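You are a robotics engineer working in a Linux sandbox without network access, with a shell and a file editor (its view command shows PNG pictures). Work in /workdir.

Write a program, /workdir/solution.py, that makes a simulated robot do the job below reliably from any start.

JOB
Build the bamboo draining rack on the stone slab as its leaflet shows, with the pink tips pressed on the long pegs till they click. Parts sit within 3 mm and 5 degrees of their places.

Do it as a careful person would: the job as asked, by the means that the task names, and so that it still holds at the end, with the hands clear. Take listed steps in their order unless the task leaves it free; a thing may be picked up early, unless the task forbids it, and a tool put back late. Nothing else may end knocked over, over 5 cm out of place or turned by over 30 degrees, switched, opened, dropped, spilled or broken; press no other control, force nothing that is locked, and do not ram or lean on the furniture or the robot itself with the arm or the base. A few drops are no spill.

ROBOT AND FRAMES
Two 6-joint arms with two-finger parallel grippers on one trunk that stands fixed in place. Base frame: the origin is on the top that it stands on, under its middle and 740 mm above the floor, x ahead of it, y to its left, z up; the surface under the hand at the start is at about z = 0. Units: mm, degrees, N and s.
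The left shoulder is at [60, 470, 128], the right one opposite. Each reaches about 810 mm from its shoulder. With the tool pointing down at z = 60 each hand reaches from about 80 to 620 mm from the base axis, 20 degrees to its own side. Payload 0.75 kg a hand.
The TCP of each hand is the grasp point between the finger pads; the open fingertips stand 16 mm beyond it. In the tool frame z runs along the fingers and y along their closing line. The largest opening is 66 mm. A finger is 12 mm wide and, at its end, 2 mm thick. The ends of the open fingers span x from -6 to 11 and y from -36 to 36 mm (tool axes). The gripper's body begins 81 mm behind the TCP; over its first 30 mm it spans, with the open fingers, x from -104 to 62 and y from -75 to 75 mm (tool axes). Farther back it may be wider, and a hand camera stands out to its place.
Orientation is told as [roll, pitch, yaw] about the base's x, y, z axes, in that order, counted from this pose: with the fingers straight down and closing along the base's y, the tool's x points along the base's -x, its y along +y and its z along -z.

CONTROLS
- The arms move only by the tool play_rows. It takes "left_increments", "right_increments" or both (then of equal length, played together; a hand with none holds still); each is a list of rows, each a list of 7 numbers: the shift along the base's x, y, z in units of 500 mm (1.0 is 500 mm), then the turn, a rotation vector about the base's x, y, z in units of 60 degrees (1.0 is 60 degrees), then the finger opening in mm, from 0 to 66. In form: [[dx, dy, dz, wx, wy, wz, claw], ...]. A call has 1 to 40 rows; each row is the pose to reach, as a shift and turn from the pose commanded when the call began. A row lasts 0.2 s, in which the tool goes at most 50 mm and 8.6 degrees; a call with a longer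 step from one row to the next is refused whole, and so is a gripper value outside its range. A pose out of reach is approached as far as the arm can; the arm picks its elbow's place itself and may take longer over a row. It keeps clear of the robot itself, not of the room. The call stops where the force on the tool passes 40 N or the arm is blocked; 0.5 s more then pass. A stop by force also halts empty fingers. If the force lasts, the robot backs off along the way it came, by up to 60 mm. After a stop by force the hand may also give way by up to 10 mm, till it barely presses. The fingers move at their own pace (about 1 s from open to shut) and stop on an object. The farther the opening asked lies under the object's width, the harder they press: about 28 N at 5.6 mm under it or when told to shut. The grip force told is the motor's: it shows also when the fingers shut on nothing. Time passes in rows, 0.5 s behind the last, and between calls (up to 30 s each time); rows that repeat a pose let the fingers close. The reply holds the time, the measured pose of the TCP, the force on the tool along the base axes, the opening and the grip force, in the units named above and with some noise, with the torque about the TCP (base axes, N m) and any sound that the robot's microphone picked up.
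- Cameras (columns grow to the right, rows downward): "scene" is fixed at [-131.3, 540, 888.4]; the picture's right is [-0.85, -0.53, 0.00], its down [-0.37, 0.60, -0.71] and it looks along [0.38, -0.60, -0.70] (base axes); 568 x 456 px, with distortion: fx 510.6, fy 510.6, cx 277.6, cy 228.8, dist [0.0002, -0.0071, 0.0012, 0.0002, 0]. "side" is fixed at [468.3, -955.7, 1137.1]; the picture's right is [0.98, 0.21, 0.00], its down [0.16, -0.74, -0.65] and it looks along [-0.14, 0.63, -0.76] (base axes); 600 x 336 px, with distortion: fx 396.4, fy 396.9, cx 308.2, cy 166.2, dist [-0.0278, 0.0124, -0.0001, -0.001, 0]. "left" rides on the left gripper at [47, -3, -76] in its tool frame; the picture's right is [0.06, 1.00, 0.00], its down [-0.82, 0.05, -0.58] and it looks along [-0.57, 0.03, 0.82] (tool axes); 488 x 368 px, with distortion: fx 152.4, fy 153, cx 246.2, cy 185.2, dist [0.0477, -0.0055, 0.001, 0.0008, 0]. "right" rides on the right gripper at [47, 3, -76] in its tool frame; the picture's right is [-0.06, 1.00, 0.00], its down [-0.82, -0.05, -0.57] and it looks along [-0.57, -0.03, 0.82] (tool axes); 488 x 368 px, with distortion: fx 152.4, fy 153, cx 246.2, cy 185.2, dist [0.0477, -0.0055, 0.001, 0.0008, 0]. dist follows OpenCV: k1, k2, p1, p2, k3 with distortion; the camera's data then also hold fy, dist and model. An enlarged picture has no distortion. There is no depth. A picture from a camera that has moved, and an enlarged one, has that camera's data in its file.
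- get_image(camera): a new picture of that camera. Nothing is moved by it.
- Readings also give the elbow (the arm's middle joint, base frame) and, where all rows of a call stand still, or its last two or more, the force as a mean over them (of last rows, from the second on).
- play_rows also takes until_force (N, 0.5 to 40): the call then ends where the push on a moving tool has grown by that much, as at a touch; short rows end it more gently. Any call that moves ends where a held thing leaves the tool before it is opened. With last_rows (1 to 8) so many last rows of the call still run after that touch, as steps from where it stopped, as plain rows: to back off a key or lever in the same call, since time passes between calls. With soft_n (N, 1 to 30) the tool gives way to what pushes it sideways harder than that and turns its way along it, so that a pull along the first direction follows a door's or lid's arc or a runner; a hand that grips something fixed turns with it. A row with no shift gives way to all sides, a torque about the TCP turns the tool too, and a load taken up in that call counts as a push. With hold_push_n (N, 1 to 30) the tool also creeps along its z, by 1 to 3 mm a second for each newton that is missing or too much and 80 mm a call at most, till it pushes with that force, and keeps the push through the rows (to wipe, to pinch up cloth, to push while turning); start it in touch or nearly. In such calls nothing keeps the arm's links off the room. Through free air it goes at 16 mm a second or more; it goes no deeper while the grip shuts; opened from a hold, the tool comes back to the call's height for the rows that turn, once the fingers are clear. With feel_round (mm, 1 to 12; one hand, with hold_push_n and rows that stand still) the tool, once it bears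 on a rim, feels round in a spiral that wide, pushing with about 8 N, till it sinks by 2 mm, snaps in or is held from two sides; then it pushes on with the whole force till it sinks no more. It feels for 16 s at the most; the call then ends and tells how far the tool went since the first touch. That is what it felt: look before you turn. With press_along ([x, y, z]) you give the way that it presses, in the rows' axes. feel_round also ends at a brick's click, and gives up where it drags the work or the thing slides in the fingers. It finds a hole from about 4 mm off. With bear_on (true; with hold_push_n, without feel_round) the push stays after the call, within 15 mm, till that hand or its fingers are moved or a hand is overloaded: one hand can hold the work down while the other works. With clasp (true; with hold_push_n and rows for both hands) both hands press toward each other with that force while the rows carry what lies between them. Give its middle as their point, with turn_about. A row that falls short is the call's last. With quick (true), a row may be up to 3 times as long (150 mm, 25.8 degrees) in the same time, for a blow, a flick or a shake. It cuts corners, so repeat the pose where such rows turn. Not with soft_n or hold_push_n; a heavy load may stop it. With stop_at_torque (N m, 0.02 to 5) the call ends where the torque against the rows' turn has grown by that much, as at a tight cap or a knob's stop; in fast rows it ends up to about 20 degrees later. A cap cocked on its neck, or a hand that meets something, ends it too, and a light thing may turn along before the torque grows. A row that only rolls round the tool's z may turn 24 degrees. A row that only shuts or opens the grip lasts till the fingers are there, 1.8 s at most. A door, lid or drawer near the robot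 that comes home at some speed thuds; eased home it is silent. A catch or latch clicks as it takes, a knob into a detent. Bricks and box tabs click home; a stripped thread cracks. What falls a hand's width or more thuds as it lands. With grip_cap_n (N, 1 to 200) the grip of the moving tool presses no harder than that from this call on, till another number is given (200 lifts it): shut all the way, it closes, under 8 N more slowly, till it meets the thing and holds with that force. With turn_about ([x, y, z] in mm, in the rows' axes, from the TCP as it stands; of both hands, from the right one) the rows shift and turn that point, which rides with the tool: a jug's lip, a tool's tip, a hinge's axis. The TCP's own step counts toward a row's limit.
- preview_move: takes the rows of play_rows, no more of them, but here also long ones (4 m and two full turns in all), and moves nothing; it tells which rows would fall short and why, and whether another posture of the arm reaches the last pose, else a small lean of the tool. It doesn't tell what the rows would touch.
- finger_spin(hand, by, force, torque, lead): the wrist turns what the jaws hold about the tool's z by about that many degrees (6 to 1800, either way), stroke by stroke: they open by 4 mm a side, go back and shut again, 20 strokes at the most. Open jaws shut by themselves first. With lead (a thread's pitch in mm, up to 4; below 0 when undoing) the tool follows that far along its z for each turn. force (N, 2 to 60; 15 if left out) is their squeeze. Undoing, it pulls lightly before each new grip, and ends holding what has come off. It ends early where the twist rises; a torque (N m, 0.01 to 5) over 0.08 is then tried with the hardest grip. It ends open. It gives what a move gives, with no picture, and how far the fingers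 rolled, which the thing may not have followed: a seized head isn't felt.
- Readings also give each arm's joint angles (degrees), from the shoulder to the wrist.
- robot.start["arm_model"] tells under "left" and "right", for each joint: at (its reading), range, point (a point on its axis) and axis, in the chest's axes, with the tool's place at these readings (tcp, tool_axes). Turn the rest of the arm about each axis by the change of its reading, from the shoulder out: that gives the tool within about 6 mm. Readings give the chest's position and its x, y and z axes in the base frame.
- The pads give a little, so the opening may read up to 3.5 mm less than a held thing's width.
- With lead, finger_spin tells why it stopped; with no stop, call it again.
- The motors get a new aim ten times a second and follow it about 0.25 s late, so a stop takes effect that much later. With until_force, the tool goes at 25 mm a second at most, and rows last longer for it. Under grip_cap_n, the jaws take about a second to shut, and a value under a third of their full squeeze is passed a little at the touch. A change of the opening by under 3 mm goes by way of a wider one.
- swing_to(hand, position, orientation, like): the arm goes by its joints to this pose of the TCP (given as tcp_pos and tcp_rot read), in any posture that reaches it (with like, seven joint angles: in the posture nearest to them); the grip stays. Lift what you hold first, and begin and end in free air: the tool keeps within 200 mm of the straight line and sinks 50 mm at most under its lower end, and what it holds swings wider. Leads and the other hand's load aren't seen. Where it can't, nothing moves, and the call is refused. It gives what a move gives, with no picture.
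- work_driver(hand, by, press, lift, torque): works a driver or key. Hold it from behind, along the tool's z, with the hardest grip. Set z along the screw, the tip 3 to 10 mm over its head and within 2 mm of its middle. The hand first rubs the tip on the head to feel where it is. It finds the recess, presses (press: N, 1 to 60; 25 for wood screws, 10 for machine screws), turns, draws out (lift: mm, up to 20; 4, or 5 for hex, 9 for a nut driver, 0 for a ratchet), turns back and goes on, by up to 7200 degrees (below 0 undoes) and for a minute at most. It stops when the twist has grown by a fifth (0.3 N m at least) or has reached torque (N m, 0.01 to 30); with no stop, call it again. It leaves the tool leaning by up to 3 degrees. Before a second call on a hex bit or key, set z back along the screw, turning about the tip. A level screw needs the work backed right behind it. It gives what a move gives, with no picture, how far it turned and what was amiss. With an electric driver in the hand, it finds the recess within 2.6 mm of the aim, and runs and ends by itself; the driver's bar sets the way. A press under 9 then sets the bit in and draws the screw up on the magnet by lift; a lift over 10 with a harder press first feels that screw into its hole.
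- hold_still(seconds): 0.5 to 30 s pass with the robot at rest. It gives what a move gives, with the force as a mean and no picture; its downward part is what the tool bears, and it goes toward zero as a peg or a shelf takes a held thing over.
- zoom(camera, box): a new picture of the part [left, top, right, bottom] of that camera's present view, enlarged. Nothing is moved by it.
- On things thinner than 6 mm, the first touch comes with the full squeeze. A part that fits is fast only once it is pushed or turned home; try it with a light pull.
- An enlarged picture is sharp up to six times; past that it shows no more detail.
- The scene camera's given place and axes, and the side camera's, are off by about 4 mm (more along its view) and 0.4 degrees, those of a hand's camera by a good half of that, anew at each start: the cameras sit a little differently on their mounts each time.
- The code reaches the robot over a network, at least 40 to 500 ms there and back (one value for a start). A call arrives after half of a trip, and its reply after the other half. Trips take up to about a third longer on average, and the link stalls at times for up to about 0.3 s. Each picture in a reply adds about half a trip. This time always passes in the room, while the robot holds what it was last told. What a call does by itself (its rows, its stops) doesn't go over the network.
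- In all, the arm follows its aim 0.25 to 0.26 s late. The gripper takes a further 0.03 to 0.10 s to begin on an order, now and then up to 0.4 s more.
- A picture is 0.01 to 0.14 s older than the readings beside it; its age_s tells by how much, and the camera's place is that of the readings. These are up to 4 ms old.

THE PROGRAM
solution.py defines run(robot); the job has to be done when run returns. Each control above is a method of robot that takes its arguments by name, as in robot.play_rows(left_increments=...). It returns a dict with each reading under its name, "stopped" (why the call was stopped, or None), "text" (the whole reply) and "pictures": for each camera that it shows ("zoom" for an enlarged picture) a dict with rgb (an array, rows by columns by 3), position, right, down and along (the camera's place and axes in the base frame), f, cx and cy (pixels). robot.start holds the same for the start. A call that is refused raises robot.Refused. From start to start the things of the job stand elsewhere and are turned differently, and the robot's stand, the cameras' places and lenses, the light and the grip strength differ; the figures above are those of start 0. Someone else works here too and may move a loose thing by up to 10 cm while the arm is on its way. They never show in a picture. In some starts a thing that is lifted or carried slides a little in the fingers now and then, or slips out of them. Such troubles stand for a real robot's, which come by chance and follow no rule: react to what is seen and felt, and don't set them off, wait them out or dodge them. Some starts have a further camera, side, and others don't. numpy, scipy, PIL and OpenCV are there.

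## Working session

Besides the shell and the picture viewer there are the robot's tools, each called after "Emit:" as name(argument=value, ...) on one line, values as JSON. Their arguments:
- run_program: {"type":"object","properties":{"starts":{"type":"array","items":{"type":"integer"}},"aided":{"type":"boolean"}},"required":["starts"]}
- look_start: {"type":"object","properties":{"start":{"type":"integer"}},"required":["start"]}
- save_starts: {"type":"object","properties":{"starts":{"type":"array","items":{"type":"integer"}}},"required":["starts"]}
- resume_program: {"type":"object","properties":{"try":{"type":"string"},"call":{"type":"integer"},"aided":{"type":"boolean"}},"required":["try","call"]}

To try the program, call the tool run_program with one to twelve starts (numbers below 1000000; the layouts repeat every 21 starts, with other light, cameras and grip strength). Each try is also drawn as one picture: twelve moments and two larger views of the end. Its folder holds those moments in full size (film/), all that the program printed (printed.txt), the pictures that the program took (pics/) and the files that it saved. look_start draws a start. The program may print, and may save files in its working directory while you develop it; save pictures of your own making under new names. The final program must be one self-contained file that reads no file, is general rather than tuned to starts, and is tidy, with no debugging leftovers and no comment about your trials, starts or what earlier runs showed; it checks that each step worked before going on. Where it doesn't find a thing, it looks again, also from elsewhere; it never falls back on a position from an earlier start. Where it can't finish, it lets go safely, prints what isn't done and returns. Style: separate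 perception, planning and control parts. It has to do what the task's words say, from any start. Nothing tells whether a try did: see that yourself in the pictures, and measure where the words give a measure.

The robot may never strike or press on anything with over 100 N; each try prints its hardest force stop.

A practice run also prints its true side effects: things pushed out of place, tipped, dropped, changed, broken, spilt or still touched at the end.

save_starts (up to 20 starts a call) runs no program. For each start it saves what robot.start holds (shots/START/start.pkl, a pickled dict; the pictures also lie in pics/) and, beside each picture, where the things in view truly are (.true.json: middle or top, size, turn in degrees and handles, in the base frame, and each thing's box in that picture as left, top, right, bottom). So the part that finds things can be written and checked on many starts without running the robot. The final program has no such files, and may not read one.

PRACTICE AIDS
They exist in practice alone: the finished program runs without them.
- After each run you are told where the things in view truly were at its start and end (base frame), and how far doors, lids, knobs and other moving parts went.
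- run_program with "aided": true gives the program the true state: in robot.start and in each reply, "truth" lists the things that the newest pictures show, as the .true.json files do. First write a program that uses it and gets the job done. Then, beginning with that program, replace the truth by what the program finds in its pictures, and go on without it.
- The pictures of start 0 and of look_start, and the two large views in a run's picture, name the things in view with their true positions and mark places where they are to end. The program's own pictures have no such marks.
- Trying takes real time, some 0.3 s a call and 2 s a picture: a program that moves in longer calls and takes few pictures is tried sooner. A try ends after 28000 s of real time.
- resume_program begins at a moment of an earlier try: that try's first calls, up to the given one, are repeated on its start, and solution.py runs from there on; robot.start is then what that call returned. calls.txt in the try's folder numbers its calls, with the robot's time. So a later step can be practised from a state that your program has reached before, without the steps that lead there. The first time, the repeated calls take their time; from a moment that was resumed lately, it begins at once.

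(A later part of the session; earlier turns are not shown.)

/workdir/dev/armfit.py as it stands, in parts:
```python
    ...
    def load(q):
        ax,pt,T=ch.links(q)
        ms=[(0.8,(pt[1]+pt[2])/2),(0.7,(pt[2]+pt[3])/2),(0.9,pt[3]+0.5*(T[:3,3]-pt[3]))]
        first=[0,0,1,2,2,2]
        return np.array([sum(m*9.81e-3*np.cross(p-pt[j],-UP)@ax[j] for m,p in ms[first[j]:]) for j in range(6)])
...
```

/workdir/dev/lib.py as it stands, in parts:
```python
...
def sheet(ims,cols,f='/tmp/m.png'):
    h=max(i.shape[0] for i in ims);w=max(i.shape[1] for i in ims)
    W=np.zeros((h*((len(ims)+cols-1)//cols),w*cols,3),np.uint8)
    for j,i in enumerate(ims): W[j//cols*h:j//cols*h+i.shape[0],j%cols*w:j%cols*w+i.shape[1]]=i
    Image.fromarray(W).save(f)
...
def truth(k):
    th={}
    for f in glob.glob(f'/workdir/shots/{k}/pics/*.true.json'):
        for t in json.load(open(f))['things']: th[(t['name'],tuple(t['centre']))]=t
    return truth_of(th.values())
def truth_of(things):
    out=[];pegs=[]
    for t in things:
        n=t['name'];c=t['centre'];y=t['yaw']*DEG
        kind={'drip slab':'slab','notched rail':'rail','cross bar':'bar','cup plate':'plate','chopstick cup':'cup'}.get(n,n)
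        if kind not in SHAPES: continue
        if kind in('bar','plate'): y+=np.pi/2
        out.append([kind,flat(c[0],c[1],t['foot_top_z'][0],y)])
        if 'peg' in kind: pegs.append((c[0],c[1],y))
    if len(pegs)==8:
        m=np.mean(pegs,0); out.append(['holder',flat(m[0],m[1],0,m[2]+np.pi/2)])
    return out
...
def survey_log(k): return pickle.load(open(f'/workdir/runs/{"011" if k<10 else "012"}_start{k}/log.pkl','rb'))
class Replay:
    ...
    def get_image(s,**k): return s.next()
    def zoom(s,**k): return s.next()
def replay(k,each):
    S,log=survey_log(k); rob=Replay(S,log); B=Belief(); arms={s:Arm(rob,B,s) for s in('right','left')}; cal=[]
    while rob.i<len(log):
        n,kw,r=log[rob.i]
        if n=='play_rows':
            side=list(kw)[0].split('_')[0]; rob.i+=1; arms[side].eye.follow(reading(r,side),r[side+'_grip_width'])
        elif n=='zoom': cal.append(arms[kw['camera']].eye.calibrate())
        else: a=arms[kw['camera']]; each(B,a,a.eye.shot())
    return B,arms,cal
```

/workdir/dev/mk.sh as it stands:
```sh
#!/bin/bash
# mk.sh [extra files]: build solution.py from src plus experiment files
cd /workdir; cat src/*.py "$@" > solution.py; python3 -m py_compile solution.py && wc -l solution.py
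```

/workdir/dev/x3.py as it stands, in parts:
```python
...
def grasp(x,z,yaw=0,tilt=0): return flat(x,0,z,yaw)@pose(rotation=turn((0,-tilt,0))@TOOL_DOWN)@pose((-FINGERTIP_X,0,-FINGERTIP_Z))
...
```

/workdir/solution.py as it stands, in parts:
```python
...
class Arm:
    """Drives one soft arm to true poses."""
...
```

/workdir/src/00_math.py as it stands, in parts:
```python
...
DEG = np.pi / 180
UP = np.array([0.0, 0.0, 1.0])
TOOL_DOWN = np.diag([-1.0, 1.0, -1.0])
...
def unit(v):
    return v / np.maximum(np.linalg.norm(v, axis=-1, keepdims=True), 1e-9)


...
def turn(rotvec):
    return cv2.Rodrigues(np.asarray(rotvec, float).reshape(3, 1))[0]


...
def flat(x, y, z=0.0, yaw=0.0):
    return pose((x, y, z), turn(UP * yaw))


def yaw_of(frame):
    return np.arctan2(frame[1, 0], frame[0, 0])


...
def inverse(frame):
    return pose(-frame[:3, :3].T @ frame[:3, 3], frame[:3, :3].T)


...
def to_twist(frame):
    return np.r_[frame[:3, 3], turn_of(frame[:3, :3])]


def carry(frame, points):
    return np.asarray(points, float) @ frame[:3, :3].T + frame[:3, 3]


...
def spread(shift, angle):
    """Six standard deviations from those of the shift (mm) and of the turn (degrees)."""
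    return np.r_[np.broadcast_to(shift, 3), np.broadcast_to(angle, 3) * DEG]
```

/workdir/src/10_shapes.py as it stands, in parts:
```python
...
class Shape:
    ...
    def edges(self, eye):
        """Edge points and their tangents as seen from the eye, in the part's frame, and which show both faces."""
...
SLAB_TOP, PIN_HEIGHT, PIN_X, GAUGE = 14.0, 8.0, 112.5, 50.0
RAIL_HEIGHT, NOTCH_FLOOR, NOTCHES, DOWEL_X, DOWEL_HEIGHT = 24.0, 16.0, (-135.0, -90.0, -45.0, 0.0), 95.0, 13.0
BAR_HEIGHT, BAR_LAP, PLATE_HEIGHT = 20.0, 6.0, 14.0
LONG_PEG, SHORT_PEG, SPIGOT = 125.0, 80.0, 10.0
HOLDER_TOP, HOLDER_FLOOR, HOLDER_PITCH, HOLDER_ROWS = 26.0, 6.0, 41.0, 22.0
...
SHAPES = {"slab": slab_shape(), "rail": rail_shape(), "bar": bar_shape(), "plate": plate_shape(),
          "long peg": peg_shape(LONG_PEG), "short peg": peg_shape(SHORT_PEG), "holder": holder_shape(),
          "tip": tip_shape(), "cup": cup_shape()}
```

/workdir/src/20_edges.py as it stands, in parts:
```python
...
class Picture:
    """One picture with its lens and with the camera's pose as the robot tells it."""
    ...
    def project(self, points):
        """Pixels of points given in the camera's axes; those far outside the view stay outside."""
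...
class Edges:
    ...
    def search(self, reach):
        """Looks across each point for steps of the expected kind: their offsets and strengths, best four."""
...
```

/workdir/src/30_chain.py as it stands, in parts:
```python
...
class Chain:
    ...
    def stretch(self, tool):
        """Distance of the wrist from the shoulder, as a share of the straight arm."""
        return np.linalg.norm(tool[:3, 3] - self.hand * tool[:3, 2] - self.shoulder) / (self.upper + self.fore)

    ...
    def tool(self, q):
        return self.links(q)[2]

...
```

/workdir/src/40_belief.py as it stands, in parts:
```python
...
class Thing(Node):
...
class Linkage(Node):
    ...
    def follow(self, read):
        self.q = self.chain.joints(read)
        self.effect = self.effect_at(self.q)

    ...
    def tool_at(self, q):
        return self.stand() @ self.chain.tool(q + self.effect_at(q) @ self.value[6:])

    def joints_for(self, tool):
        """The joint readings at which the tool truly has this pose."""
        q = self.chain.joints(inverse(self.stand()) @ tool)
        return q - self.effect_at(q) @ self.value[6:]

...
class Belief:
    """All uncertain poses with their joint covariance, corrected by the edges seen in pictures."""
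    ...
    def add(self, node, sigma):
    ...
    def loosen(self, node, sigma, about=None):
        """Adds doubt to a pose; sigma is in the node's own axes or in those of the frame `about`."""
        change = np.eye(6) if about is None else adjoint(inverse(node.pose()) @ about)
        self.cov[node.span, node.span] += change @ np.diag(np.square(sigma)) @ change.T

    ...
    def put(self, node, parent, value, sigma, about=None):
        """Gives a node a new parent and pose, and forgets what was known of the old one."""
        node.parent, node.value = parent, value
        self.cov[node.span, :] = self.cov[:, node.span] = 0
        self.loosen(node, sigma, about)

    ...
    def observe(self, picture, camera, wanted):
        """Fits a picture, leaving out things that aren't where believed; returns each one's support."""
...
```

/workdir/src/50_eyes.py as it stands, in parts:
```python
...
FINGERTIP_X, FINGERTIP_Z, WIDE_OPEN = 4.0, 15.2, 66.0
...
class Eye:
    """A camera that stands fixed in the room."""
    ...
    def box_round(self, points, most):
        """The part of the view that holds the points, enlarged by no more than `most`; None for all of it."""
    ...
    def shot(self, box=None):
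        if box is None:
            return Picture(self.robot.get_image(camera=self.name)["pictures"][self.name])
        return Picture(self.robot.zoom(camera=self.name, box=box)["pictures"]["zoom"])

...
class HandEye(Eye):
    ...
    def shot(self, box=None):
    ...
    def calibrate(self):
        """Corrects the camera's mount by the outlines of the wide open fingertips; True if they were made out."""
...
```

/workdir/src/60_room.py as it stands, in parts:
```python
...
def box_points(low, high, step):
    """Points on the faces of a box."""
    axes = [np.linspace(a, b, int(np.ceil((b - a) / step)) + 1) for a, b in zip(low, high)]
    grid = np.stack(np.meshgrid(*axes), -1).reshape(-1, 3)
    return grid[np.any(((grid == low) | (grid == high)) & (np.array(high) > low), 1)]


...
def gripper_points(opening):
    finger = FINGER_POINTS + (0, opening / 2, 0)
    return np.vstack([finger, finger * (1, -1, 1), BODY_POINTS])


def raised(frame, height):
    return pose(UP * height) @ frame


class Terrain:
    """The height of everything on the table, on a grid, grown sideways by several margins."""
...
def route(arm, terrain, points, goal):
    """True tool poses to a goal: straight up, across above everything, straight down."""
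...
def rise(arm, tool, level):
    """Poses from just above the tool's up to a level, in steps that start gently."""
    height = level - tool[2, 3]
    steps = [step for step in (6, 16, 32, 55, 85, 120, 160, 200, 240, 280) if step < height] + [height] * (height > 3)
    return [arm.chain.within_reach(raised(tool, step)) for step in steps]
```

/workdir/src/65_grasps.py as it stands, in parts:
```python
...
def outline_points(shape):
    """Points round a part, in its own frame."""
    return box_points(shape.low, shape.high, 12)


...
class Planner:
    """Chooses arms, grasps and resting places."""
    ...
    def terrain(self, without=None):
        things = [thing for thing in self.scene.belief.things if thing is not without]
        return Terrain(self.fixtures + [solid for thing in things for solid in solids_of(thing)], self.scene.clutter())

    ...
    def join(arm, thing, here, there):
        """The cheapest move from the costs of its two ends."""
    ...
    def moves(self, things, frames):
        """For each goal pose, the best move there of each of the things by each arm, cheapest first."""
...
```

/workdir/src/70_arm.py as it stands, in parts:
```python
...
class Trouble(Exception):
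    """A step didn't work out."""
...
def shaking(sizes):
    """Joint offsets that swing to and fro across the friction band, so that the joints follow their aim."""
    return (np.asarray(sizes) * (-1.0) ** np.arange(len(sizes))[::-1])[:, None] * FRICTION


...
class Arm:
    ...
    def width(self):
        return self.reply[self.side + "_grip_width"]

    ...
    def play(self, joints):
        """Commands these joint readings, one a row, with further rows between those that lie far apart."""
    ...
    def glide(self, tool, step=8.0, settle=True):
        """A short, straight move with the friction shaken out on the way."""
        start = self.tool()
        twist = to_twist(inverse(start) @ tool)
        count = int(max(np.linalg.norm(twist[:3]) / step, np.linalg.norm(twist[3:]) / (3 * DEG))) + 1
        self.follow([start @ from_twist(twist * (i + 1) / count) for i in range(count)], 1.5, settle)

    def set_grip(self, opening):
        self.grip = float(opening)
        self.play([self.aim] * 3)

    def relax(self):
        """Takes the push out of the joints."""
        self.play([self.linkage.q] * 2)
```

```bash
cd /workdir; cat > src/57_scene.py <<'E'

# ======================================================================== perception: the scene

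def around(frame, radius):
    """Points that span a patch round a pose."""
    return frame[:3, 3] + radius * np.vstack([np.eye(3)[:2], -np.eye(3)[:2]])


class Scene:
    """What is known of the table."""

    def __init__(self, belief):
        self.belief = belief

    def of_kind(self, kind):
        return [thing for thing in self.belief.things if thing.kind == kind]

    def loose(self, kind):
        return [thing for thing in self.of_kind(kind) if not thing.built]

    def clutter(self):
        return np.zeros(Terrain.SIZE, np.float32)

    def look(self, eye, points=None):
        """Fits one picture, enlarged round the points if any are given; returns the support of the things in it."""
        picture = eye.shot(None if points is None else eye.box_round(points, 3))
        return eye.observe(picture, self.belief.things)
E
cat > src/80_job.py <<'E'

# ======================================================================== control: the job

ORDER = ("rail", "bar", "plate", "long peg", "tip", "short peg", "cup")
STAYING = spread((1.2, 1.2, 0.01), (0.01, 0.01, 0.5))


class Seat:
    """Where a part belongs, as a pose on another thing, and how deep it goes in after its first touch."""

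    def __init__(self, kind, base, frame, depth):
        self.kind, self.base, self.frame, self.depth = kind, base, frame, depth
        reach = {"rail": PIN_X, "bar": GAUGE, "plate": GAUGE}.get(kind, 0)
        self.keys = np.array([(-reach, 0, 0), (reach, 0, 0)])

    def pose(self):
        return self.base.pose() @ self.frame

    def spun(self, spin):
        return Seat(self.kind, self.base, self.frame @ flat(0, 0, 0, spin), self.depth)

    def miss(self, thing):
        """How far the part's mating points lie beside and above their places."""
        off = carry(inverse(self.pose()) @ thing.pose(), self.keys) - self.keys
        return np.linalg.norm(off[:, :2], axis=1).max(), off[:, 2].max()


def seats_for(kind, scene):
    slab, rail_top = scene.of_kind("slab")[0], SLAB_TOP + RAIL_HEIGHT
    bar_foot = SLAB_TOP + NOTCH_FLOOR - BAR_LAP
    if kind == "rail":
        return [Seat(kind, slab, flat(0, y, SLAB_TOP), PIN_HEIGHT) for y in (-GAUGE, GAUGE)]
    if kind == "bar":
        return [Seat(kind, slab, flat(x, 0, bar_foot, np.pi / 2), rail_top - bar_foot) for x in NOTCHES]
    if kind == "plate":
        return [Seat(kind, slab, flat(DOWEL_X, 0, rail_top, np.pi / 2), DOWEL_HEIGHT)]
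    if kind == "tip":
        return [Seat(kind, peg, flat(0, 0, LONG_PEG - SPIGOT), SPIGOT) for peg in scene.of_kind("long peg") if peg.built]
    if kind == "cup":
        return [Seat(kind, slab, flat(DOWEL_X, 0, SLAB_TOP), RAIL_HEIGHT + PLATE_HEIGHT)]
    return [Seat(kind, slab, flat(x, y, PEG_FOOT), bar_foot + BAR_HEIGHT - PEG_FOOT)
            for x in (NOTCHES[:2] if kind == "long peg" else NOTCHES[2:]) for y in (-GAUGE, GAUGE)]


class Builder:
    """Does the leaflet's steps."""

    def __init__(self, robot):
        self.belief = Belief()
        self.arms = [Arm(robot, self.belief, side) for side in ("right", "left")]
        self.scene = Scene(self.belief)
        self.planner = Planner(self.arms, self.scene)
        self.busy, self.filled = None, {kind: {} for kind in ORDER}

    # ---- moving

    def travel(self, arm, goal, settle=True):
        if self.busy not in (None, arm):
            self.park(self.busy)
        self.busy, points = arm, gripper_points(arm.grip)
        if arm.held:
            points = np.vstack([points, carry(arm.held.value, outline_points(arm.held.shape))])
        arm.follow(route(arm, self.planner.terrain(arm.held), points, goal), settle=settle)

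    def park(self, arm):
        self.travel(arm, view_pose(arm, 15, 260, 0, 280), settle=False)
        self.busy = None

    def align(self, arm, goal, keys, tolerance, rounds):
        """Glides to a tool pose till the given points, in tool axes, lie within the tolerance of their aims."""
        for _ in range(rounds):
            arm.glide(goal)
            off = carry(arm.tool(), keys) - carry(goal, keys)
            if np.linalg.norm(off * (1, 1, 0.5), axis=1).max() < tolerance:
                break

    # ---- taking a part

    def pick(self, move):
        arm, thing, hold = move.arm, move.thing, HOLDS[move.thing.kind]
        above = thing.shape.high[2] - hold.height
        arm.grip = hold.opening
        self.travel(arm, raised(thing.pose() @ move.grasp, above + HOVER))
        root = thing.parent or thing
        self.belief.loosen(root, STAYING * (1, 1, 1, 1, 1, root.shape.boxes.size > 0))
        self.scene.look(arm.eye)
        if self.scene.look(arm.eye, around(raised(thing.pose(), thing.shape.high[2]), 45)).get(thing, 0) < 0.45:
            raise Trouble(f"the {thing.kind} isn't where it was")
        pads = np.array([(FINGERTIP_X, 0, FINGERTIP_Z)])
        if hold.opening - hold.width < 14:
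            self.align(arm, raised(thing.pose() @ move.grasp, above + 4), pads, 0.8, 3)
        self.align(arm, thing.pose() @ move.grasp, pads, 1.0, 3)
        stood = thing.pose()
        arm.set_grip(0)
        if not -4 < arm.width() - hold.width < 2:
            raise Trouble(f"the fingers missed the {thing.kind}")
        self.take(arm, thing, stood)
        if thing.kind.endswith("peg"):
            arm.relax()
            arm.glide(raised(arm.tool(), 26), 2.5, settle=False)
            self.belief.loosen(root, 2 * STAYING)

    def take(self, arm, thing, stood):
        """Hands a part over to the arm in the filter; the pads have centred it and squared it up."""
        held = inverse(arm.tool()) @ stood
        axis = 1 if HOLDS[thing.kind].symmetry <= 2 else None
        across = held[:3, 1] * np.sign(held[1, 1]) if axis else unit(np.array([0, 1, 0]) - held[1, 2] * held[:3, 2])
        held[:3, :3] = turn(np.cross(across, (0, 1, 0))) @ held[:3, :3]
        held[1, 3] = 0.0
        self.belief.put(thing, arm.hand, held, spread((1.0, 0.35, 1.0), (0.5, 1.2, 0.5)), arm.tool())
        arm.held, thing.built = thing, False

    # ---- setting a part down

    def release(self, arm, parent, sigma):
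        thing, hold = arm.held, HOLDS[arm.held.kind]
        arm.relax()
        where = thing.pose()
        arm.set_grip(hold.opening)
        arm.held = None
        self.belief.put(thing, parent, where if parent is None else inverse(parent.pose()) @ where, sigma)
        above = thing.shape.high[2] - hold.height
        tools = rise(arm, arm.tool(), arm.tool()[2, 3] + above + HOVER)
        arm.follow(tools + tools[-1:])

    def sight_held(self, arm, points):
        """Looks at the held part, which may have slid along the pads."""
        thing = arm.held
        for slide in (1.5, 6.0):
            self.belief.loosen(thing, spread((slide, 0.1, slide), (0.2, 1.3 * slide, 0.2)), arm.tool())
            self.scene.look(arm.eye)
            support = self.scene.look(arm.eye, points)
            if support.get(thing, 0) > 0.45:
                return support
        raise Trouble(f"the {thing.kind} can't be made out in the hand")

    def set_down(self, arm, frame):
        thing = arm.held
        self.travel(arm, raised(frame, 20) @ inverse(thing.value))
        self.sight_held(arm, around(thing.pose(), 50))
        self.lower(arm, lambda height: raised(frame, height) @ inverse(thing.value), 20, -1, 2)
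        self.release(arm, None, spread(1, 1))
        where = thing.pose()
        self.belief.put(thing, None, flat(*where[:2, 3], 0, yaw_of(where)), 2 * STAYING)
        self.scene.look(arm.eye)

    @staticmethod
    def lower(arm, goal, start, end, push):
        """Goes down through the given heights with the friction shaken out, and bears on the part at the end."""
        heights = np.r_[np.linspace(start, end, int((start - end) / 2) + 4), [end] * 5]
        pushes = np.clip(np.arange(len(heights)) - len(heights) + 7, 0, 4) / 4 * push
        bearing = arm.bearing(arm.held.pose()[:3, 3], -UP)
        joints = np.array([arm.joints_for(goal(height)) for height in heights]) + pushes[:, None] * bearing
        arm.play(joints + shaking(np.r_[np.full(len(heights) - 3, 1.8), 1.2, 0.7, 0]))

    @staticmethod
    def feel_round(arm, goal, height, radius):
        """Circles outward under a light push, so that the part finds its opening."""
        shares = np.r_[np.linspace(0.25, 1, 26), 0.7, 0.4, 0, 0]
        circle = [pose((share * radius * np.cos(i * 0.6), share * radius * np.sin(i * 0.6), 0)) @ goal(height)
                  for i, share in enumerate(shares)]
        bearing = arm.bearing(arm.held.pose()[:3, 3], -2 * UP)
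        arm.play(np.array([arm.joints_for(tool) for tool in circle]) + bearing + shaking(1.8 * np.ceil(shares)))

    def insert(self, arm, seat):
        """Lines the held part up over its seat and feels it home; False if it stays on the rim."""
        thing = arm.held

        def goal(height):
            return raised(seat.pose(), height) @ inverse(thing.value)

        mouth = around(raised(seat.pose(), seat.depth), 45)
        self.belief.loosen(self.scene.of_kind("slab")[0], 0.5 * STAYING)
        self.sight_held(arm, mouth)
        arm.glide(goal(seat.depth + 4))
        self.scene.look(arm.eye, mouth)
        self.align(arm, goal(seat.depth + 2), carry(thing.value, seat.keys), 0.7, 4)
        entry = seat.depth - 4
        self.lower(arm, goal, seat.depth + 2, entry, 0)
        if seat.miss(thing)[1] > entry + 2:
            self.feel_round(arm, goal, entry, 3.0)
        if seat.miss(thing)[1] > entry + 2:
            return False
        self.lower(arm, goal, entry, 0, 3)
        if seat.kind == "tip":
            return self.press(arm, goal)
        if seat.miss(thing)[1] > 1.5:
            self.feel_round(arm, goal, 0, 2.0)
        return seat.miss(thing)[1] < 2.5

    def press(self, arm, goal):
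        """Pushes harder and harder along the peg till the tip clicks."""
        bearing = arm.bearing(arm.held.pose()[:3, 3], -UP)
        for force in (6, 10, 14, 18, 22, 26, 30):
            arm.play(arm.joints_for(goal(0)) + force * bearing + shaking([1.2, 1.2, 0.8, 0.5, 0]))
            if "click" in arm.reply["text"]:
                return True
        return False

    def fit(self, move, seat):
        arm, thing, seat = move.arm, move.thing, seat.spun(move.spin)
        self.pick(move)
        for _ in range(3):
            self.travel(arm, raised(seat.pose(), seat.depth + 18) @ inverse(thing.value))
            if self.insert(arm, seat):
                break
        else:
            raise Trouble(f"the {thing.kind} doesn't go in")
        self.release(arm, seat.base, spread(1.2, (1.2, 1.2, 0.8 * bool(seat.keys.any()))))
        self.scene.look(arm.eye, around(raised(thing.pose(), thing.shape.high[2]), 60))
        beside, above = seat.miss(thing)
        if beside > 2.5 or above > 3:
            raise Trouble(f"the {thing.kind} doesn't sit right")
        lean = 0.8 if thing.kind.endswith("peg") else 0.05
        self.belief.put(thing, seat.base, seat.frame, spread((0.3, 0.3, 0.1), (lean, lean, 0.1)))
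        thing.built = True

    # ---- the steps

    def advance(self, kind):
        """Seats one more part of a kind, or brings one within reach; False when none is left to seat."""
        seats = {index: seat for index, seat in enumerate(seats_for(kind, self.scene)) if index not in self.filled[kind]}
        if not seats:
            return False
        things = self.scene.loose(kind)
        options = dict(zip(seats, self.planner.moves(things, [seat.pose() for seat in seats.values()])))
        easy = {index: sum(move.cost < 9 for move in moves) for index, moves in options.items()}
        index = min(seats, key=lambda i: (easy[i] == 0, easy[i], -options[i][0].cost * (1 if easy[i] else -1)))
        move = options[index][0]
        if not easy[index] and not kind.endswith("peg"):
            cost, detour, frame = min((self.planner.detour(thing, seats[index].pose()) for thing in things),
                                      key=lambda option: option[0])
            if cost + 5 < move.cost:
                self.pick(detour)
                self.set_down(detour.arm, frame @ flat(0, 0, 0, detour.spin))
                return True
        if move.cost >= FAR:
            raise Trouble(f"no arm can bring a {kind} to its place")
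        self.fit(move, seats[index])
        self.filled[kind][index] = move.thing
        return True

    def build(self):
        for kind in ORDER:
            while self.advance(kind):
                pass
        self.park(self.busy)


def view_pose(arm, bearing, radius, tilt, height):
    """A tool pose by its bearing toward the middle of the table (degrees), its radius from the shoulder and its tilt."""
    inward = -np.sign(arm.chain.shoulder[1])
    return flat(*arm.chain.shoulder[:2], height, inward * bearing * DEG) @ pose((radius, 0, 0), turn((0, -tilt * DEG, 0)) @ TOOL_DOWN)
E
sed -i 's/^LONG_PEG, SHORT_PEG, SPIGOT = 125.0, 80.0, 10.0/LONG_PEG, SHORT_PEG, SPIGOT, PEG_FOOT = 125.0, 80.0, 10.0, 20.0/' src/10_shapes.py
cat > dev/dbg.py <<'E'

import pickle,os,time,traceback,io
np.set_printoptions(precision=2,suppress=True,linewidth=170)
_LOG=open('log.txt','w',buffering=1); _N=[0]; _C={'calls':0,'clock':0,'truth':None,'B':None}
def log(*a): print(*a,file=_LOG)
def tw(T): return to_twist(T)/spread(1,1)
def truth_of(things):
    out=[];pegs=[]
    for t in things:
        n=t['name'];c=t['centre'];y=t['yaw']*DEG
        kind={'drip slab':'slab','notched rail':'rail','cross bar':'bar','cup plate':'plate','chopstick cup':'cup','peg tip':'tip'}.get(n,n)
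        if kind not in SHAPES: continue
        if kind in('bar','plate'): y+=np.pi/2
        out.append([kind,flat(c[0],c[1],t['foot_top_z'][0],y)])
        if 'peg' in kind: pegs.append((c[0],c[1],y))
    if len(pegs)==8:
        m=np.mean(pegs,0); out.append(['holder',flat(m[0],m[1],0,m[2]+np.pi/2)])
    return out
_STD=('clock','left','right','chest')
class Count:
    def __init__(s,r): s.r=r; s.start=r.start; s.Refused=r.Refused
    def __getattr__(s,n):
        def f(**k):
            r=getattr(s.r,n)(**k); _C['calls']+=1; _C['clock']=r.get('clock',_C['clock'])
            if r.get('truth') and n!='play_rows': _C['truth']=r['truth']
            if n=='play_rows':
                extra=[l for l in r['text'].split('\n') if l and not l.startswith(_STD)]
                if extra or r['stopped']: log('   !!',_C['calls'],r['stopped'],extra)
            return r
        return f
_obs=Eye.observe
def _observe(self,picture,things,*a,**k):
    things=list(things); t=time.process_time(); r=_obs(self,picture,things,*a,**k); t=time.process_time()-t
    _N[0]=_C['calls']; k=1.3
    im=cv2.resize(picture.rgb,None,fx=k,fy=k,interpolation=cv2.INTER_CUBIC)
    m=cv2.resize(picture.hidden,None,fx=k,fy=k,interpolation=cv2.INTER_NEAREST)>0
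    im[m,2]=np.minimum(im[m,2].astype(int)+60,255)
    things=[x for x in things if x in self.belief.things]
    e=self.belief.edges(picture,self.node,things) if things else []
    if len(e):
        off,st=e.search(4); met=np.any((st>0)&(np.abs(off)<.4+2.2*e.noise[:,None]),1)
        for px,ok in zip(e.pixels,met): cv2.circle(im,tuple((((px+.5)*k-.5)*16).astype(int)),16,(0,255,0) if ok else (255,0,0),-1,cv2.LINE_AA,4)
    cv2.putText(im,str(_N[0]),(4,im.shape[0]-8),0,.6,(255,255,0))
    os.makedirs('ov',exist_ok=True); cv2.imwrite(f'ov/{_N[0]:03}.jpg',im[...,::-1])
    short={'long peg':'L','short peg':'S'}
    log(f'    look {_N[0]} {self.name[0]} f{picture.focal[0]:.0f} {t:.1f}s',' '.join(f'{short.get(x.kind,x.kind[:2])}{min(9,int(v*10))}' for x,v in r.items()))
    return r
Eye.observe=_observe
def _true_err(thing):
    if not _C['truth']: return ''
    c=carry(thing.pose(),thing.shape.middle); best=None
    for t in _C['truth']:
        if {'drip slab':'slab','notched rail':'rail','cross bar':'bar','cup plate':'plate','chopstick cup':'cup','peg tip':'tip'}.get(t['name'],t['name'])==thing.kind:
            d=np.array(t['centre'][:2])-c[:2]
            if best is None or np.hypot(*d)<np.hypot(*best[0]): best=(d,t['foot_top_z'])
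    return '' if best is None else f'true-belief {best[0]} z{best[1]}'
def _state():
    b=_C['B']; arm=b.busy
    if arm is None: return ''
    s=f'w{arm.width():.1f} F{np.round(arm.force())}'
    if arm.held and _C.get('seat'): s+=f' err{tw(inverse(_C["seat"].pose())@arm.held.pose())}'
    else: s+=f' off{(arm.tool()[:3,3]-arm.tool_at(arm.aim)[:3,3])}'
    return s
def _wrap(cls,name,before=None,after=None):
    raw=cls.__dict__[name]; static=isinstance(raw,staticmethod); f=raw.__func__ if static else raw
    def g(*a,**k):
        if before: before(*a,**k)
        r=f(*a,**k)
        if after: after(r,*a,**k)
        return r
    setattr(cls,name,staticmethod(g) if static else g)
def _mv(m): return f'{m.arm.side} {m.thing.kind} at {m.thing.pose()[:3,3].round()} cost {m.cost:.1f} tilt {np.arccos(-m.grasp[2,2])/DEG:.0f} yaw {yaw_of(m.thing.pose()@m.grasp@pose(rotation=TOOL_DOWN))/DEG:.0f} spin {m.spin/DEG:.0f}'
_wrap(Builder,'pick',lambda s,m:(_C.update(seat=None),log(f'PICK c{_C["calls"]} t{_C["clock"]:.0f}',_mv(m))),lambda r,s,m:log('  held',tw(m.thing.value@m.grasp),_state()))
_wrap(Builder,'insert',lambda s,a,seat:(_C.update(seat=seat),log(' INSERT',seat.frame[:3,3],f'stretch {a.chain.stretch(a.tool()):.2f}',_state())),lambda r,*a:log('  inserted',r,_state()))
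_wrap(Builder,'release',None,lambda r,*a:log('  released'))
_wrap(Builder,'set_down',lambda s,a,f:log(' SETDOWN',f[:3,3],yaw_of(f)/DEG))
_wrap(Builder,'lower',None,lambda r,arm,g,a,b,p:log(f'   lower {b}',_state()))
_wrap(Builder,'feel_round',None,lambda r,*a:log('   feel',_state()))
_wrap(Arm,'glide',None,lambda r,*a,**k:log('   glide',_state()))
def _played(r,arm,j):
    if _C.get('pressing'): log('   press',_state(),(arm.aim-arm.linkage.q)/DEG)
_wrap(Arm,'play',None,_played)
_wrap(Builder,'press',lambda *a:_C.update(pressing=1),lambda *a:_C.update(pressing=0))
_put=Belief.put
def _put2(self,node,parent,value,*a,**k):
    if parent is not None and node.parent is parent and isinstance(parent,Thing): log('  RESULT',node.kind,tw(inverse(value)@node.value),_true_err(node))
    _put(self,node,parent,value,*a,**k)
Belief.put=_put2
class _P(pickle.Pickler):
    def persistent_id(s,o):
        if isinstance(o,Count): return ('robot',0)
        if isinstance(o,Shape): return ('shape',[k for k,v in SHAPES.items() if v is o][0])
        if isinstance(o,type) and globals().get(o.__name__) is o: return ('cls',o.__name__)
class _U(pickle.Unpickler):
    def persistent_load(s,p): return {'robot':lambda:s.robot,'shape':lambda:SHAPES[p[1]],'cls':lambda:globals()[p[1]]}[p[0]]()
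def checkpoint(b,*a):
    os.makedirs('ck',exist_ok=True)
    for arm in b.arms: arm.eye.wide.maps={}
    with open(f'ck/{_C["calls"]}.pkl','wb') as f: _P(f).dump(b)
    log(f'== checkpoint {_C["calls"]} {a}')
def restore(robot,run,n):
    u=_U(open(f'/workdir/runs/{run}/ck/{n}.pkl','rb')); u.robot=robot; _C['calls']=n; return u.load()
_wrap(Builder,'advance',checkpoint)
E
cat > dev/x6.py <<'E'

RESUME=None
def run(robot):
    robot=Count(robot)
    if RESUME: b=_C['B']=restore(robot,*RESUME)
    else:
        b=_C['B']=Builder(robot); B=b.belief; T=truth_of(robot.start['truth']); holder=None
        for kind,F in sorted(T,key=lambda t:t[0]!='holder'):
            if 'peg' in kind: B.add(Thing(kind,inverse(holder.pose())@F,holder),spread([.6,.6,.01],[.8,.8,.01]))
            else:
                t=B.add(Thing(kind,F),spread([1,1,.01],[.01,.01,.7 if kind not in('tip','cup') else .01]))
                if kind=='holder': holder=t
        log([t.kind for t in B.things])
        for arm,views in zip(b.arms,(((45,250,-5),(85,230,-5),(60,430,10)),((38,460,12),(60,450,10),(55,300,0)))):
            for v in views:
                b.travel(arm,view_pose(arm,*v,270)); b.scene.look(arm.eye)
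                if v[1]<=300: log('cal',arm.eye.calibrate())
    try: b.build()
    except Exception: log(traceback.format_exc()); print(traceback.format_exc()[-300:])
    print('done',_C['calls'],_C['clock'])
E
cat > /tmp/t3.py <<'E'
exec(open('/workdir/dev/lib.py').read())
for k in range(20):
    S=pickle.load(open(f'/workdir/shots/{k}/start.pkl','rb'))
    from collections import Counter
    th=truth(k); print(k,dict(Counter(t[0] for t in th)))
E
sed -i "s/'chopstick cup':'cup'}.get(n,n)/'chopstick cup':'cup','peg tip':'tip'}.get(n,n)/" dev/lib.py; python3 /tmp/t3.py | head -3; python3 -c "
import json,glob
print(set(t['name'] for f in glob.glob('/workdir/shots/*/pics/*.true.json') for t in json.load(open(f))['things']))"
```

```text
0 {'slab': 1, 'rail': 2, 'bar': 4, 'long peg': 4, 'short peg': 4, 'plate': 1, 'holder': 1}
1 {'slab': 1, 'rail': 2, 'bar': 4, 'long peg': 4, 'short peg': 4, 'plate': 1, 'holder': 1}
2 {'slab': 1, 'rail': 2, 'bar': 4, 'long peg': 4, 'short peg': 4, 'plate': 1, 'holder': 1}
{'drip slab', 'short peg', 'cross bar', 'cup plate', 'long peg', 'notched rail'}
```

```bash
cd /workdir; cat > /tmp/t3.py <<'E'
exec(open('/workdir/dev/lib.py').read())
from collections import Counter
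for k in range(20):
    S,log=survey_log(k); th={}
    for r in [S]+[x[2] for x in log]:
        for t in r.get('truth') or []: th[(t['name'],tuple(np.round(np.array(t['centre'])/3)))]=t
    c=Counter(t['name'] for t in th.values())
    if k==0: print(c); print([t for t in th.values() if t['name'] in('peg tip','chopstick cup')][:2])
    print(k,c['peg tip'],c['chopstick cup'],len(th),end=' | ')
E
python3 /tmp/t3.py
```

```text
Counter({'cross bar': 4, 'long peg': 4, 'short peg': 4, 'notched rail': 2, 'drip slab': 1, 'cup plate': 1})
[]
0 0 0 16 | 1 0 0 16 | 2 0 0 16 | 3 0 0 16 | 4 0 0 16 | 5 0 0 16 | 6 0 1 17 | 7 0 0 16 | 8 0 0 16 | 9 0 0 16 | 10 0 0 16 | 11 0 0 16 | 12 0 0 16 | 13 0 0 16 | 14 1 1 18 | 15 0 0 16 | 16 0 0 16 | 17 0 0 16 | 18 0 0 16 | 19 0 0 16 | 
```

```bash
cd /workdir; cat > /tmp/t4.py <<'E'
exec(open('/workdir/dev/lib.py').read())
class Fake: pass
for k in map(int,sys.argv[1:]):
    r=Fake(); r.start=pickle.load(open(f'/workdir/shots/{k}/start.pkl','rb')); b=Builder(r); B=b.belief
    for kind,F in truth(k): B.add(Thing(kind,F),spread(1,1))
    out=[]; t0=time.time()
    def pick(m): b._m=m
    def set_down(arm,frame): b._m.thing.value=frame; out.append(f'{arm.side[0]}~{b._m.cost:.0f}({frame[0,3]:.0f},{frame[1,3]:.0f})')
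    def fit(m,seat):
        m.thing.value=seat.spun(m.spin).pose(); m.thing.built=True; out.append(f'{m.arm.side[0]}{m.cost:.1f}t{np.arccos(-m.grasp[2,2])/DEG:.0f}')
    b.pick,b.set_down,b.fit=pick,set_down,fit
    for kind in ('rail','bar','plate','long peg','short peg'):
        out.append(kind[0].upper()+':'); n=0
        try:
            while b.advance(kind) and n<10: n+=1
        except Trouble as e: out.append('FAIL')
    print(k,' '.join(out),f'{time.time()-t0:.0f}s')
E
python3 /tmp/t4.py $(seq 0 19)
```

```text
0 R: r1.6t0 r2.2t15 B: r0.1t0 r8.5t30 l7.2t0 l3.0t0 P: l~0(150,40) r0.1t0 L: r0.8t12 r0.4t12 r0.3t12 r0.0t0 S: r0.3t0 r0.3t0 r0.1t0 r0.1t0 10s
1 R: r3.4t0 r1.0t0 B: r0.5t0 l8.8t15 l3.4t0 l~24(150,-20) r2.7t0 P: l~0(150,40) r0.1t0 L: r0.6t12 r0.4t12 r0.3t0 r0.0t0 S: r0.4t0 r0.3t0 r0.1t0 r0.1t0 12s
2 R: r5.5t15 r0.9t0 B: r1.8t30 l7.2t0 l12.5t0 l~1(130,0) r3.6t0 P: l~1(130,60) r1.7t0 L: r0.4t12 r0.4t12 r0.1t0 r0.0t0 S: r0.3t0 r0.3t0 r0.1t0 r0.1t0 13s
3 R: r1.4t0 r2.1t15 B: r0.1t0 r5.3t15 l5.7t30 r6.7t15 P: l~0(190,0) r0.1t0 L: r0.0t0 r0.1t0 r0.1t0 r0.0t0 S: r0.3t0 r0.2t0 r0.1t0 r0.1t0 10s
4 R: r4.7t0 r1.0t0 B: r1.4t15 l6.6t15 l3.3t0 l~0(150,0) r2.7t0 P: l~0(150,20) r0.1t0 L: r1.2t24 r0.4t12 r0.4t12 r0.0t0 S: r0.4t0 r0.4t0 r0.1t0 r0.1t0 12s
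5 R: r1.2t0 r1.9t0 B: r1.9t30 r8.9t30 l6.6t15 l3.0t0 P: l~1(150,40) r0.1t0 L: r1.0t12 r0.3t12 r0.3t12 r0.0t0 S: r0.3t12 r0.3t0 r0.1t0 r0.0t0 9s
6 R: r1.2t0 r9.9t0 B: r1.4t15 l6.5t15 l3.0t0 l~1(150,0) r2.7t0 P: l~1(150,40) r0.1t0 L: r1.0t24 r0.3t12 r0.3t12 r0.0t0 S: r0.3t0 r0.3t0 r0.1t0 r0.0t0 13s
7 R: r1.2t0 r1.7t15 B: r0.2t0 r6.7t15 l6.6t15 l3.1t0 P: l~0(150,40) r0.1t0 L: r0.9t24 r0.2t12 r0.2t12 r0.0t0 S: r0.3t12 r0.3t0 r0.1t0 r0.1t0 10s
8 R: r1.6t0 r1.2t0 B: r5.3t30 l4.2t0 l2.7t0 l~1(130,40) r3.5t0 P: l~7(150,80) r0.9t15 L: r0.5t12 r0.3t12 r0.1t0 r0.0t0 S: r0.4t0 r0.4t0 r0.1t0 r0.1t0 12s
9 R: r1.8t0 r0.9t0 B: r2.6t30 l4.0t0 l2.8t0 l3.0t0 P: l~1(310,-20) r0.2t0 L: r2.5t34 r1.5t0 r0.4t12 r0.0t0 S: r1.3t12 r0.4t0 r0.1t0 r0.0t0 10s
10 R: r1.6t0 r2.5t0 B: r0.4t0 r8.8t30 l6.2t0 l5.8t0 P: l~1(150,40) r0.1t0 L: r1.1t24 r0.3t12 r0.2t12 r0.0t0 S: r0.3t0 r0.3t0 r0.1t0 r0.1t0 9s
11 R: r31.6t15 r1.2t0 B: r0.3t0 l7.1t0 l5.7t0 l~0(150,0) r2.7t0 P: l~0(150,20) r0.1t0 L: r1.2t24 r0.3t12 r0.3t12 r0.1t0 S: r0.4t0 r0.3t0 r0.1t0 r0.1t0 12s
12 R: r6.3t0 r1.1t0 B: r0.1t0 r8.4t30 l6.5t15 l2.9t0 P: l~0(150,40) r0.1t0 L: r1.0t24 r0.3t12 r0.3t12 r0.1t0 S: r0.4t0 r0.3t12 r0.1t0 r0.1t0 9s
13 R: r1.3t0 r1.3t0 B: l2.1t15 l3.0t0 l~0(170,40) r2.7t0 r87.6t0 P: l~1(150,0) r0.1t0 L: r1.1t24 r0.4t12 r0.4t12 r0.0t0 S: r0.4t0 r0.3t0 r0.1t0 r0.1t0 11s
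14 R: r2.3t0 r2.1t15 B: r0.7t15 r8.4t30 l0.7t15 l~0(150,0) r2.7t0 P: l~1(150,0) r0.1t0 L: r1.2t24 r0.4t12 r0.3t12 r0.0t0 S: r0.3t0 r0.3t0 r0.1t0 r0.1t0 11s
15 R: r4.8t0 r1.1t0 B: r0.1t0 r4.1t0 l6.6t15 l3.0t0 P: l~1(150,40) r0.1t0 L: r0.9t24 r0.2t12 r0.2t12 r0.0t0 S: r0.3t12 r0.3t0 r0.1t0 r0.1t0 9s
16 R: r1.1t0 r1.3t0 B: r1.4t15 l6.7t15 l3.9t0 r8.9t30 P: l~1(150,40) r0.1t0 L: r1.0t12 r0.3t12 r0.3t12 r0.0t0 S: r0.3t0 r0.3t0 r0.1t0 r0.0t0 9s
17 R: r1.2t0 r1.8t15 B: r0.1t0 l7.2t15 l4.2t0 r8.8t30 P: l~1(150,0) r0.1t0 L: r0.7t12 r0.3t12 r0.3t12 r0.0t0 S: r0.3t12 r0.3t0 r0.1t0 r0.0t0 9s
18 R: r1.4t0 r2.1t0 B: r0.1t0 l6.8t15 l3.2t0 l~0(150,20) r2.7t0 P: l~2(150,40) r0.4t0 L: r0.3t12 r0.3t0 r0.2t0 r0.0t0 S: r0.3t12 r0.3t0 r0.1t0 r0.1t0 10s
19 R: r1.1t0 r2.7t15 B: r3.1t30 l1.4t15 l2.7t0 r89.4t15 P: l~1(150,60) r1.3t0 L: r0.6t12 r0.3t12 r0.3t12 r0.0t0 S: r0.3t12 r0.3t0 r0.1t0 r0.0t0 10s
```

```bash
cd /workdir; cat > dev/x7.py <<'E'

import pickle
def run(robot):
    B=Belief(); R=Arm(robot,B,'right'); out=[]
    cam=Eye(robot,B,'scene'); print(cam.node.value[:3,3])
    def go(T):
        qa,qb=R.aim,R.joints_for(T); n=int(np.abs(qb-qa).max()/(6*DEG))+1
        R.play([qa+(qb-qa)*(i+1)/n for i in range(n)]+[qb]*2)
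    def snap():
        T=R.tool(); box=cam.box_round(carry(T,box_points((-110,-90,-230),(70,90,20),1e3)),3)
        r=robot.zoom(camera='scene',box=box)['pictures']['zoom'] if box else robot.get_image(camera='scene')['pictures']['scene']
        out.append((T,R.grip,r))
    go(pose((300,-400,330),TOOL_DOWN))
    base=flat(280,-60,300,62*DEG)@pose(rotation=turn((0,-75*DEG,0))@TOOL_DOWN)
    for roll in (0,90,170):
        go(base@flat(0,0,0,-roll*DEG))
        for g in (66,30): R.set_grip(g); snap()
    go(flat(200,-200,250,90*DEG)@pose(rotation=TOOL_DOWN)); R.set_grip(36)
    for x in (140,120,100,90,80,70,60,40):
        T=flat(x,0,20,90*DEG)@pose(rotation=TOOL_DOWN); c=R.command
        r=robot.preview_move(right_increments=[np.r_[(T[:3,3]+[0,0,100]-c[:3,3])/500,0,0,0,36].tolist(),np.r_[(T[:3,3]-c[:3,3])/500,0,0,0,36].tolist()])
        print(x,[l for l in r['text'].split('\n') if not l.startswith(('clock','left','right_','chest'))][:3])
    pickle.dump(out,open('log.pkl','wb'))
E
dev/mk.sh dev/x7.py; cat > /tmp/t5.py <<'E'
exec(open('/workdir/dev/lib.py').read())
for k in range(20):
    print(k,[(F[:2,3].round().astype(int).tolist(),int(yaw_of(F)/DEG)) for n,F in truth(k) if n=='bar' and np.hypot(*F[:2,3])<190],end=' | ')
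E
python3 /tmp/t5.py
```

```text
1579 solution.py
0 [] | 1 [([107, 49], 92), ([166, -1], -106)] | 2 [] | 3 [([141, 38], -105)] | 4 [([148, 114], -90)] | 5 [([52, 158], 108)] | 6 [([124, -16], 135)] | 7 [([133, -68], -134), ([114, 103], 71)] | 8 [] | 9 [] | 10 [([111, 56], 100), ([178, 14], 85)] | 11 [([121, -112], 125)] | 12 [] | 13 [([104, 12], -73)] | 14 [([155, 59], -70)] | 15 [([125, 136], -114), ([126, -127], 73)] | 16 [([126, 44], -46)] | 17 [([151, 10], 72)] | 18 [([149, -47], -105)] | 19 [([91, -10], -88)] | 
```

Emit:
run_program(starts=[13], aided=true)

```text
start 13: the program ran to its end; ended at 52 s after 28 calls; force stops 0; side effects: none; picture: runs/013_start13/film.png
truly, at the start (base frame, mm): drip slab middle [310.0, -129.0, 11.0], turned -90.0 degrees; notched rail middle [430.0, -143.0, 19.0], turned -92.0 degrees; notched rail middle [494.0, -153.0, 19.0], turned -89.0 degrees; cross bar middle [137.0, 213.0, 10.0], turned -155.0 degrees; cross bar middle [259.0, 164.0, 10.0], turned 22.0 degrees; cross bar middle [104.0, 12.0, 10.0], turned -163.0 degrees; cross bar middle [401.0, 140.0, 10.0], turned 13.0 degrees; long peg middle [185.0, -324.0, 69.0], turned -104.0 degrees; long peg middle [224.0, -333.0, 69.0], turned -104.0 degrees; long peg middle [264.0, -343.0, 69.0], turned -104.0 degrees; long peg middle [304.0, -353.0, 69.0], turned -104.0 degrees; short peg middle [174.0, -367.0, 46.0], turned -104.0 degrees; short peg middle [214.0, -376.0, 46.0], turned -104.0 degrees; short peg middle [254.0, -386.0, 46.0], turned -104.0 degrees; short peg middle [294.0, -395.0, 46.0], turned -104.0 degrees; cup plate middle [522.0, 166.0, 7.0], turned -82.0 degrees
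truly, at the end (base frame, mm): drip slab middle [310.0, -129.0, 11.0], turned -90.0 degrees; notched rail middle [430.0, -143.0, 19.0], turned -92.0 degrees; notched rail middle [494.0, -153.0, 19.0], turned -89.0 degrees; cross bar middle [137.0, 213.0, 10.0], turned -155.0 degrees; cross bar middle [259.0, 164.0, 10.0], turned 22.0 degrees; cross bar middle [104.0, 12.0, 10.0], turned -163.0 degrees; cross bar middle [401.0, 140.0, 10.0], turned 13.0 degrees; long peg middle [185.0, -324.0, 69.0], turned -104.0 degrees; long peg middle [224.0, -333.0, 69.0], turned -104.0 degrees; long peg middle [264.0, -343.0, 69.0], turned -104.0 degrees; long peg middle [304.0, -353.0, 69.0], turned -104.0 degrees; short peg middle [174.0, -367.0, 46.0], turned -104.0 degrees; short peg middle [254.0, -386.0, 46.0], turned -104.0 degrees; short peg middle [294.0, -395.0, 46.0], turned -104.0 degrees; cup plate middle [522.0, 166.0, 7.0], turned -82.0 degrees; chopstick cup middle [454.0, -362.0, 53.0], turned 16.0 degrees
[  84.4  -22.7 1137.1]
140 ['every row is in reach']
120 ['every row is in reach']
100 ['every row is in reach']
90 ["right hand would fall short: row 2 (row 2: the arm would meet the robot's body; short by 6.0 mm and 0.0 degrees; no clear posture reaches the last pose from here; it does with the tool turned by [-8.0, 13.0, 0.0] degrees about the base axes)"]
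80 ["right hand would fall short: row 2 (row 2: the arm would meet the robot's body; short by 31.0 mm and 0.0 degrees; no clear posture reaches the last pose from here; it does with the tool turned by [-16.0, 25.0, 0.0] degrees about the base axes)"]
70 ["right hand would fall short: row 2 (row 2: the arm would meet the robot's body; short by 48.0 mm and 0.0 degrees; no clear posture reaches the last pose from here)"]
60 ["right hand would fall short: row 2 (row 2: the arm would meet the robot's body; short by 66.0 mm and 0.0 degrees; no clear posture reaches the last pose from here)"]
40 ["right hand would fall short: row 1, 2 (row 1: the arm would meet the robot's body; short by 6.0 mm and 0.0 degrees; no clear posture reaches the last pose from here)"]
```

```bash
cd /workdir; cat > /tmp/t6.py <<'E'
exec(open('/workdir/dev/lib.py').read())
out=pickle.load(open('runs/013_start13/log.pkl','rb')); ims=[]
for T,g,r in out:
    p=Picture(r); k=1.0; im=cv2.resize(np.clip(p.rgb.astype(float)**.7*5.5,0,255).astype(np.uint8),None,fx=k,fy=k)
    P=lambda x:((p.project(carry(inverse(p.told)@T,x))+.5)*k).astype(int)
    view=np.abs(T[:3,:3].T@p.told[:3,2]).argmax()
    other=1-view
    for z in range(0,-241,-40):
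        for a in range(-120,121,20):
            x=np.zeros(3); x[2]=z; x[other]=a; cv2.circle(im,tuple(P(x)),2 if a else 3,(255,0,0) if a>=0 else (0,120,255),-1)
    cv2.putText(im,f'{"xy"[other]} g{g}',(5,20),0,.6,(255,255,0)); ims.append(im)
sheet([ims[i] for i in (0,2,4,1,3,5)],3)
E
python3 /tmp/t6.py
```

```text
(no output)
```

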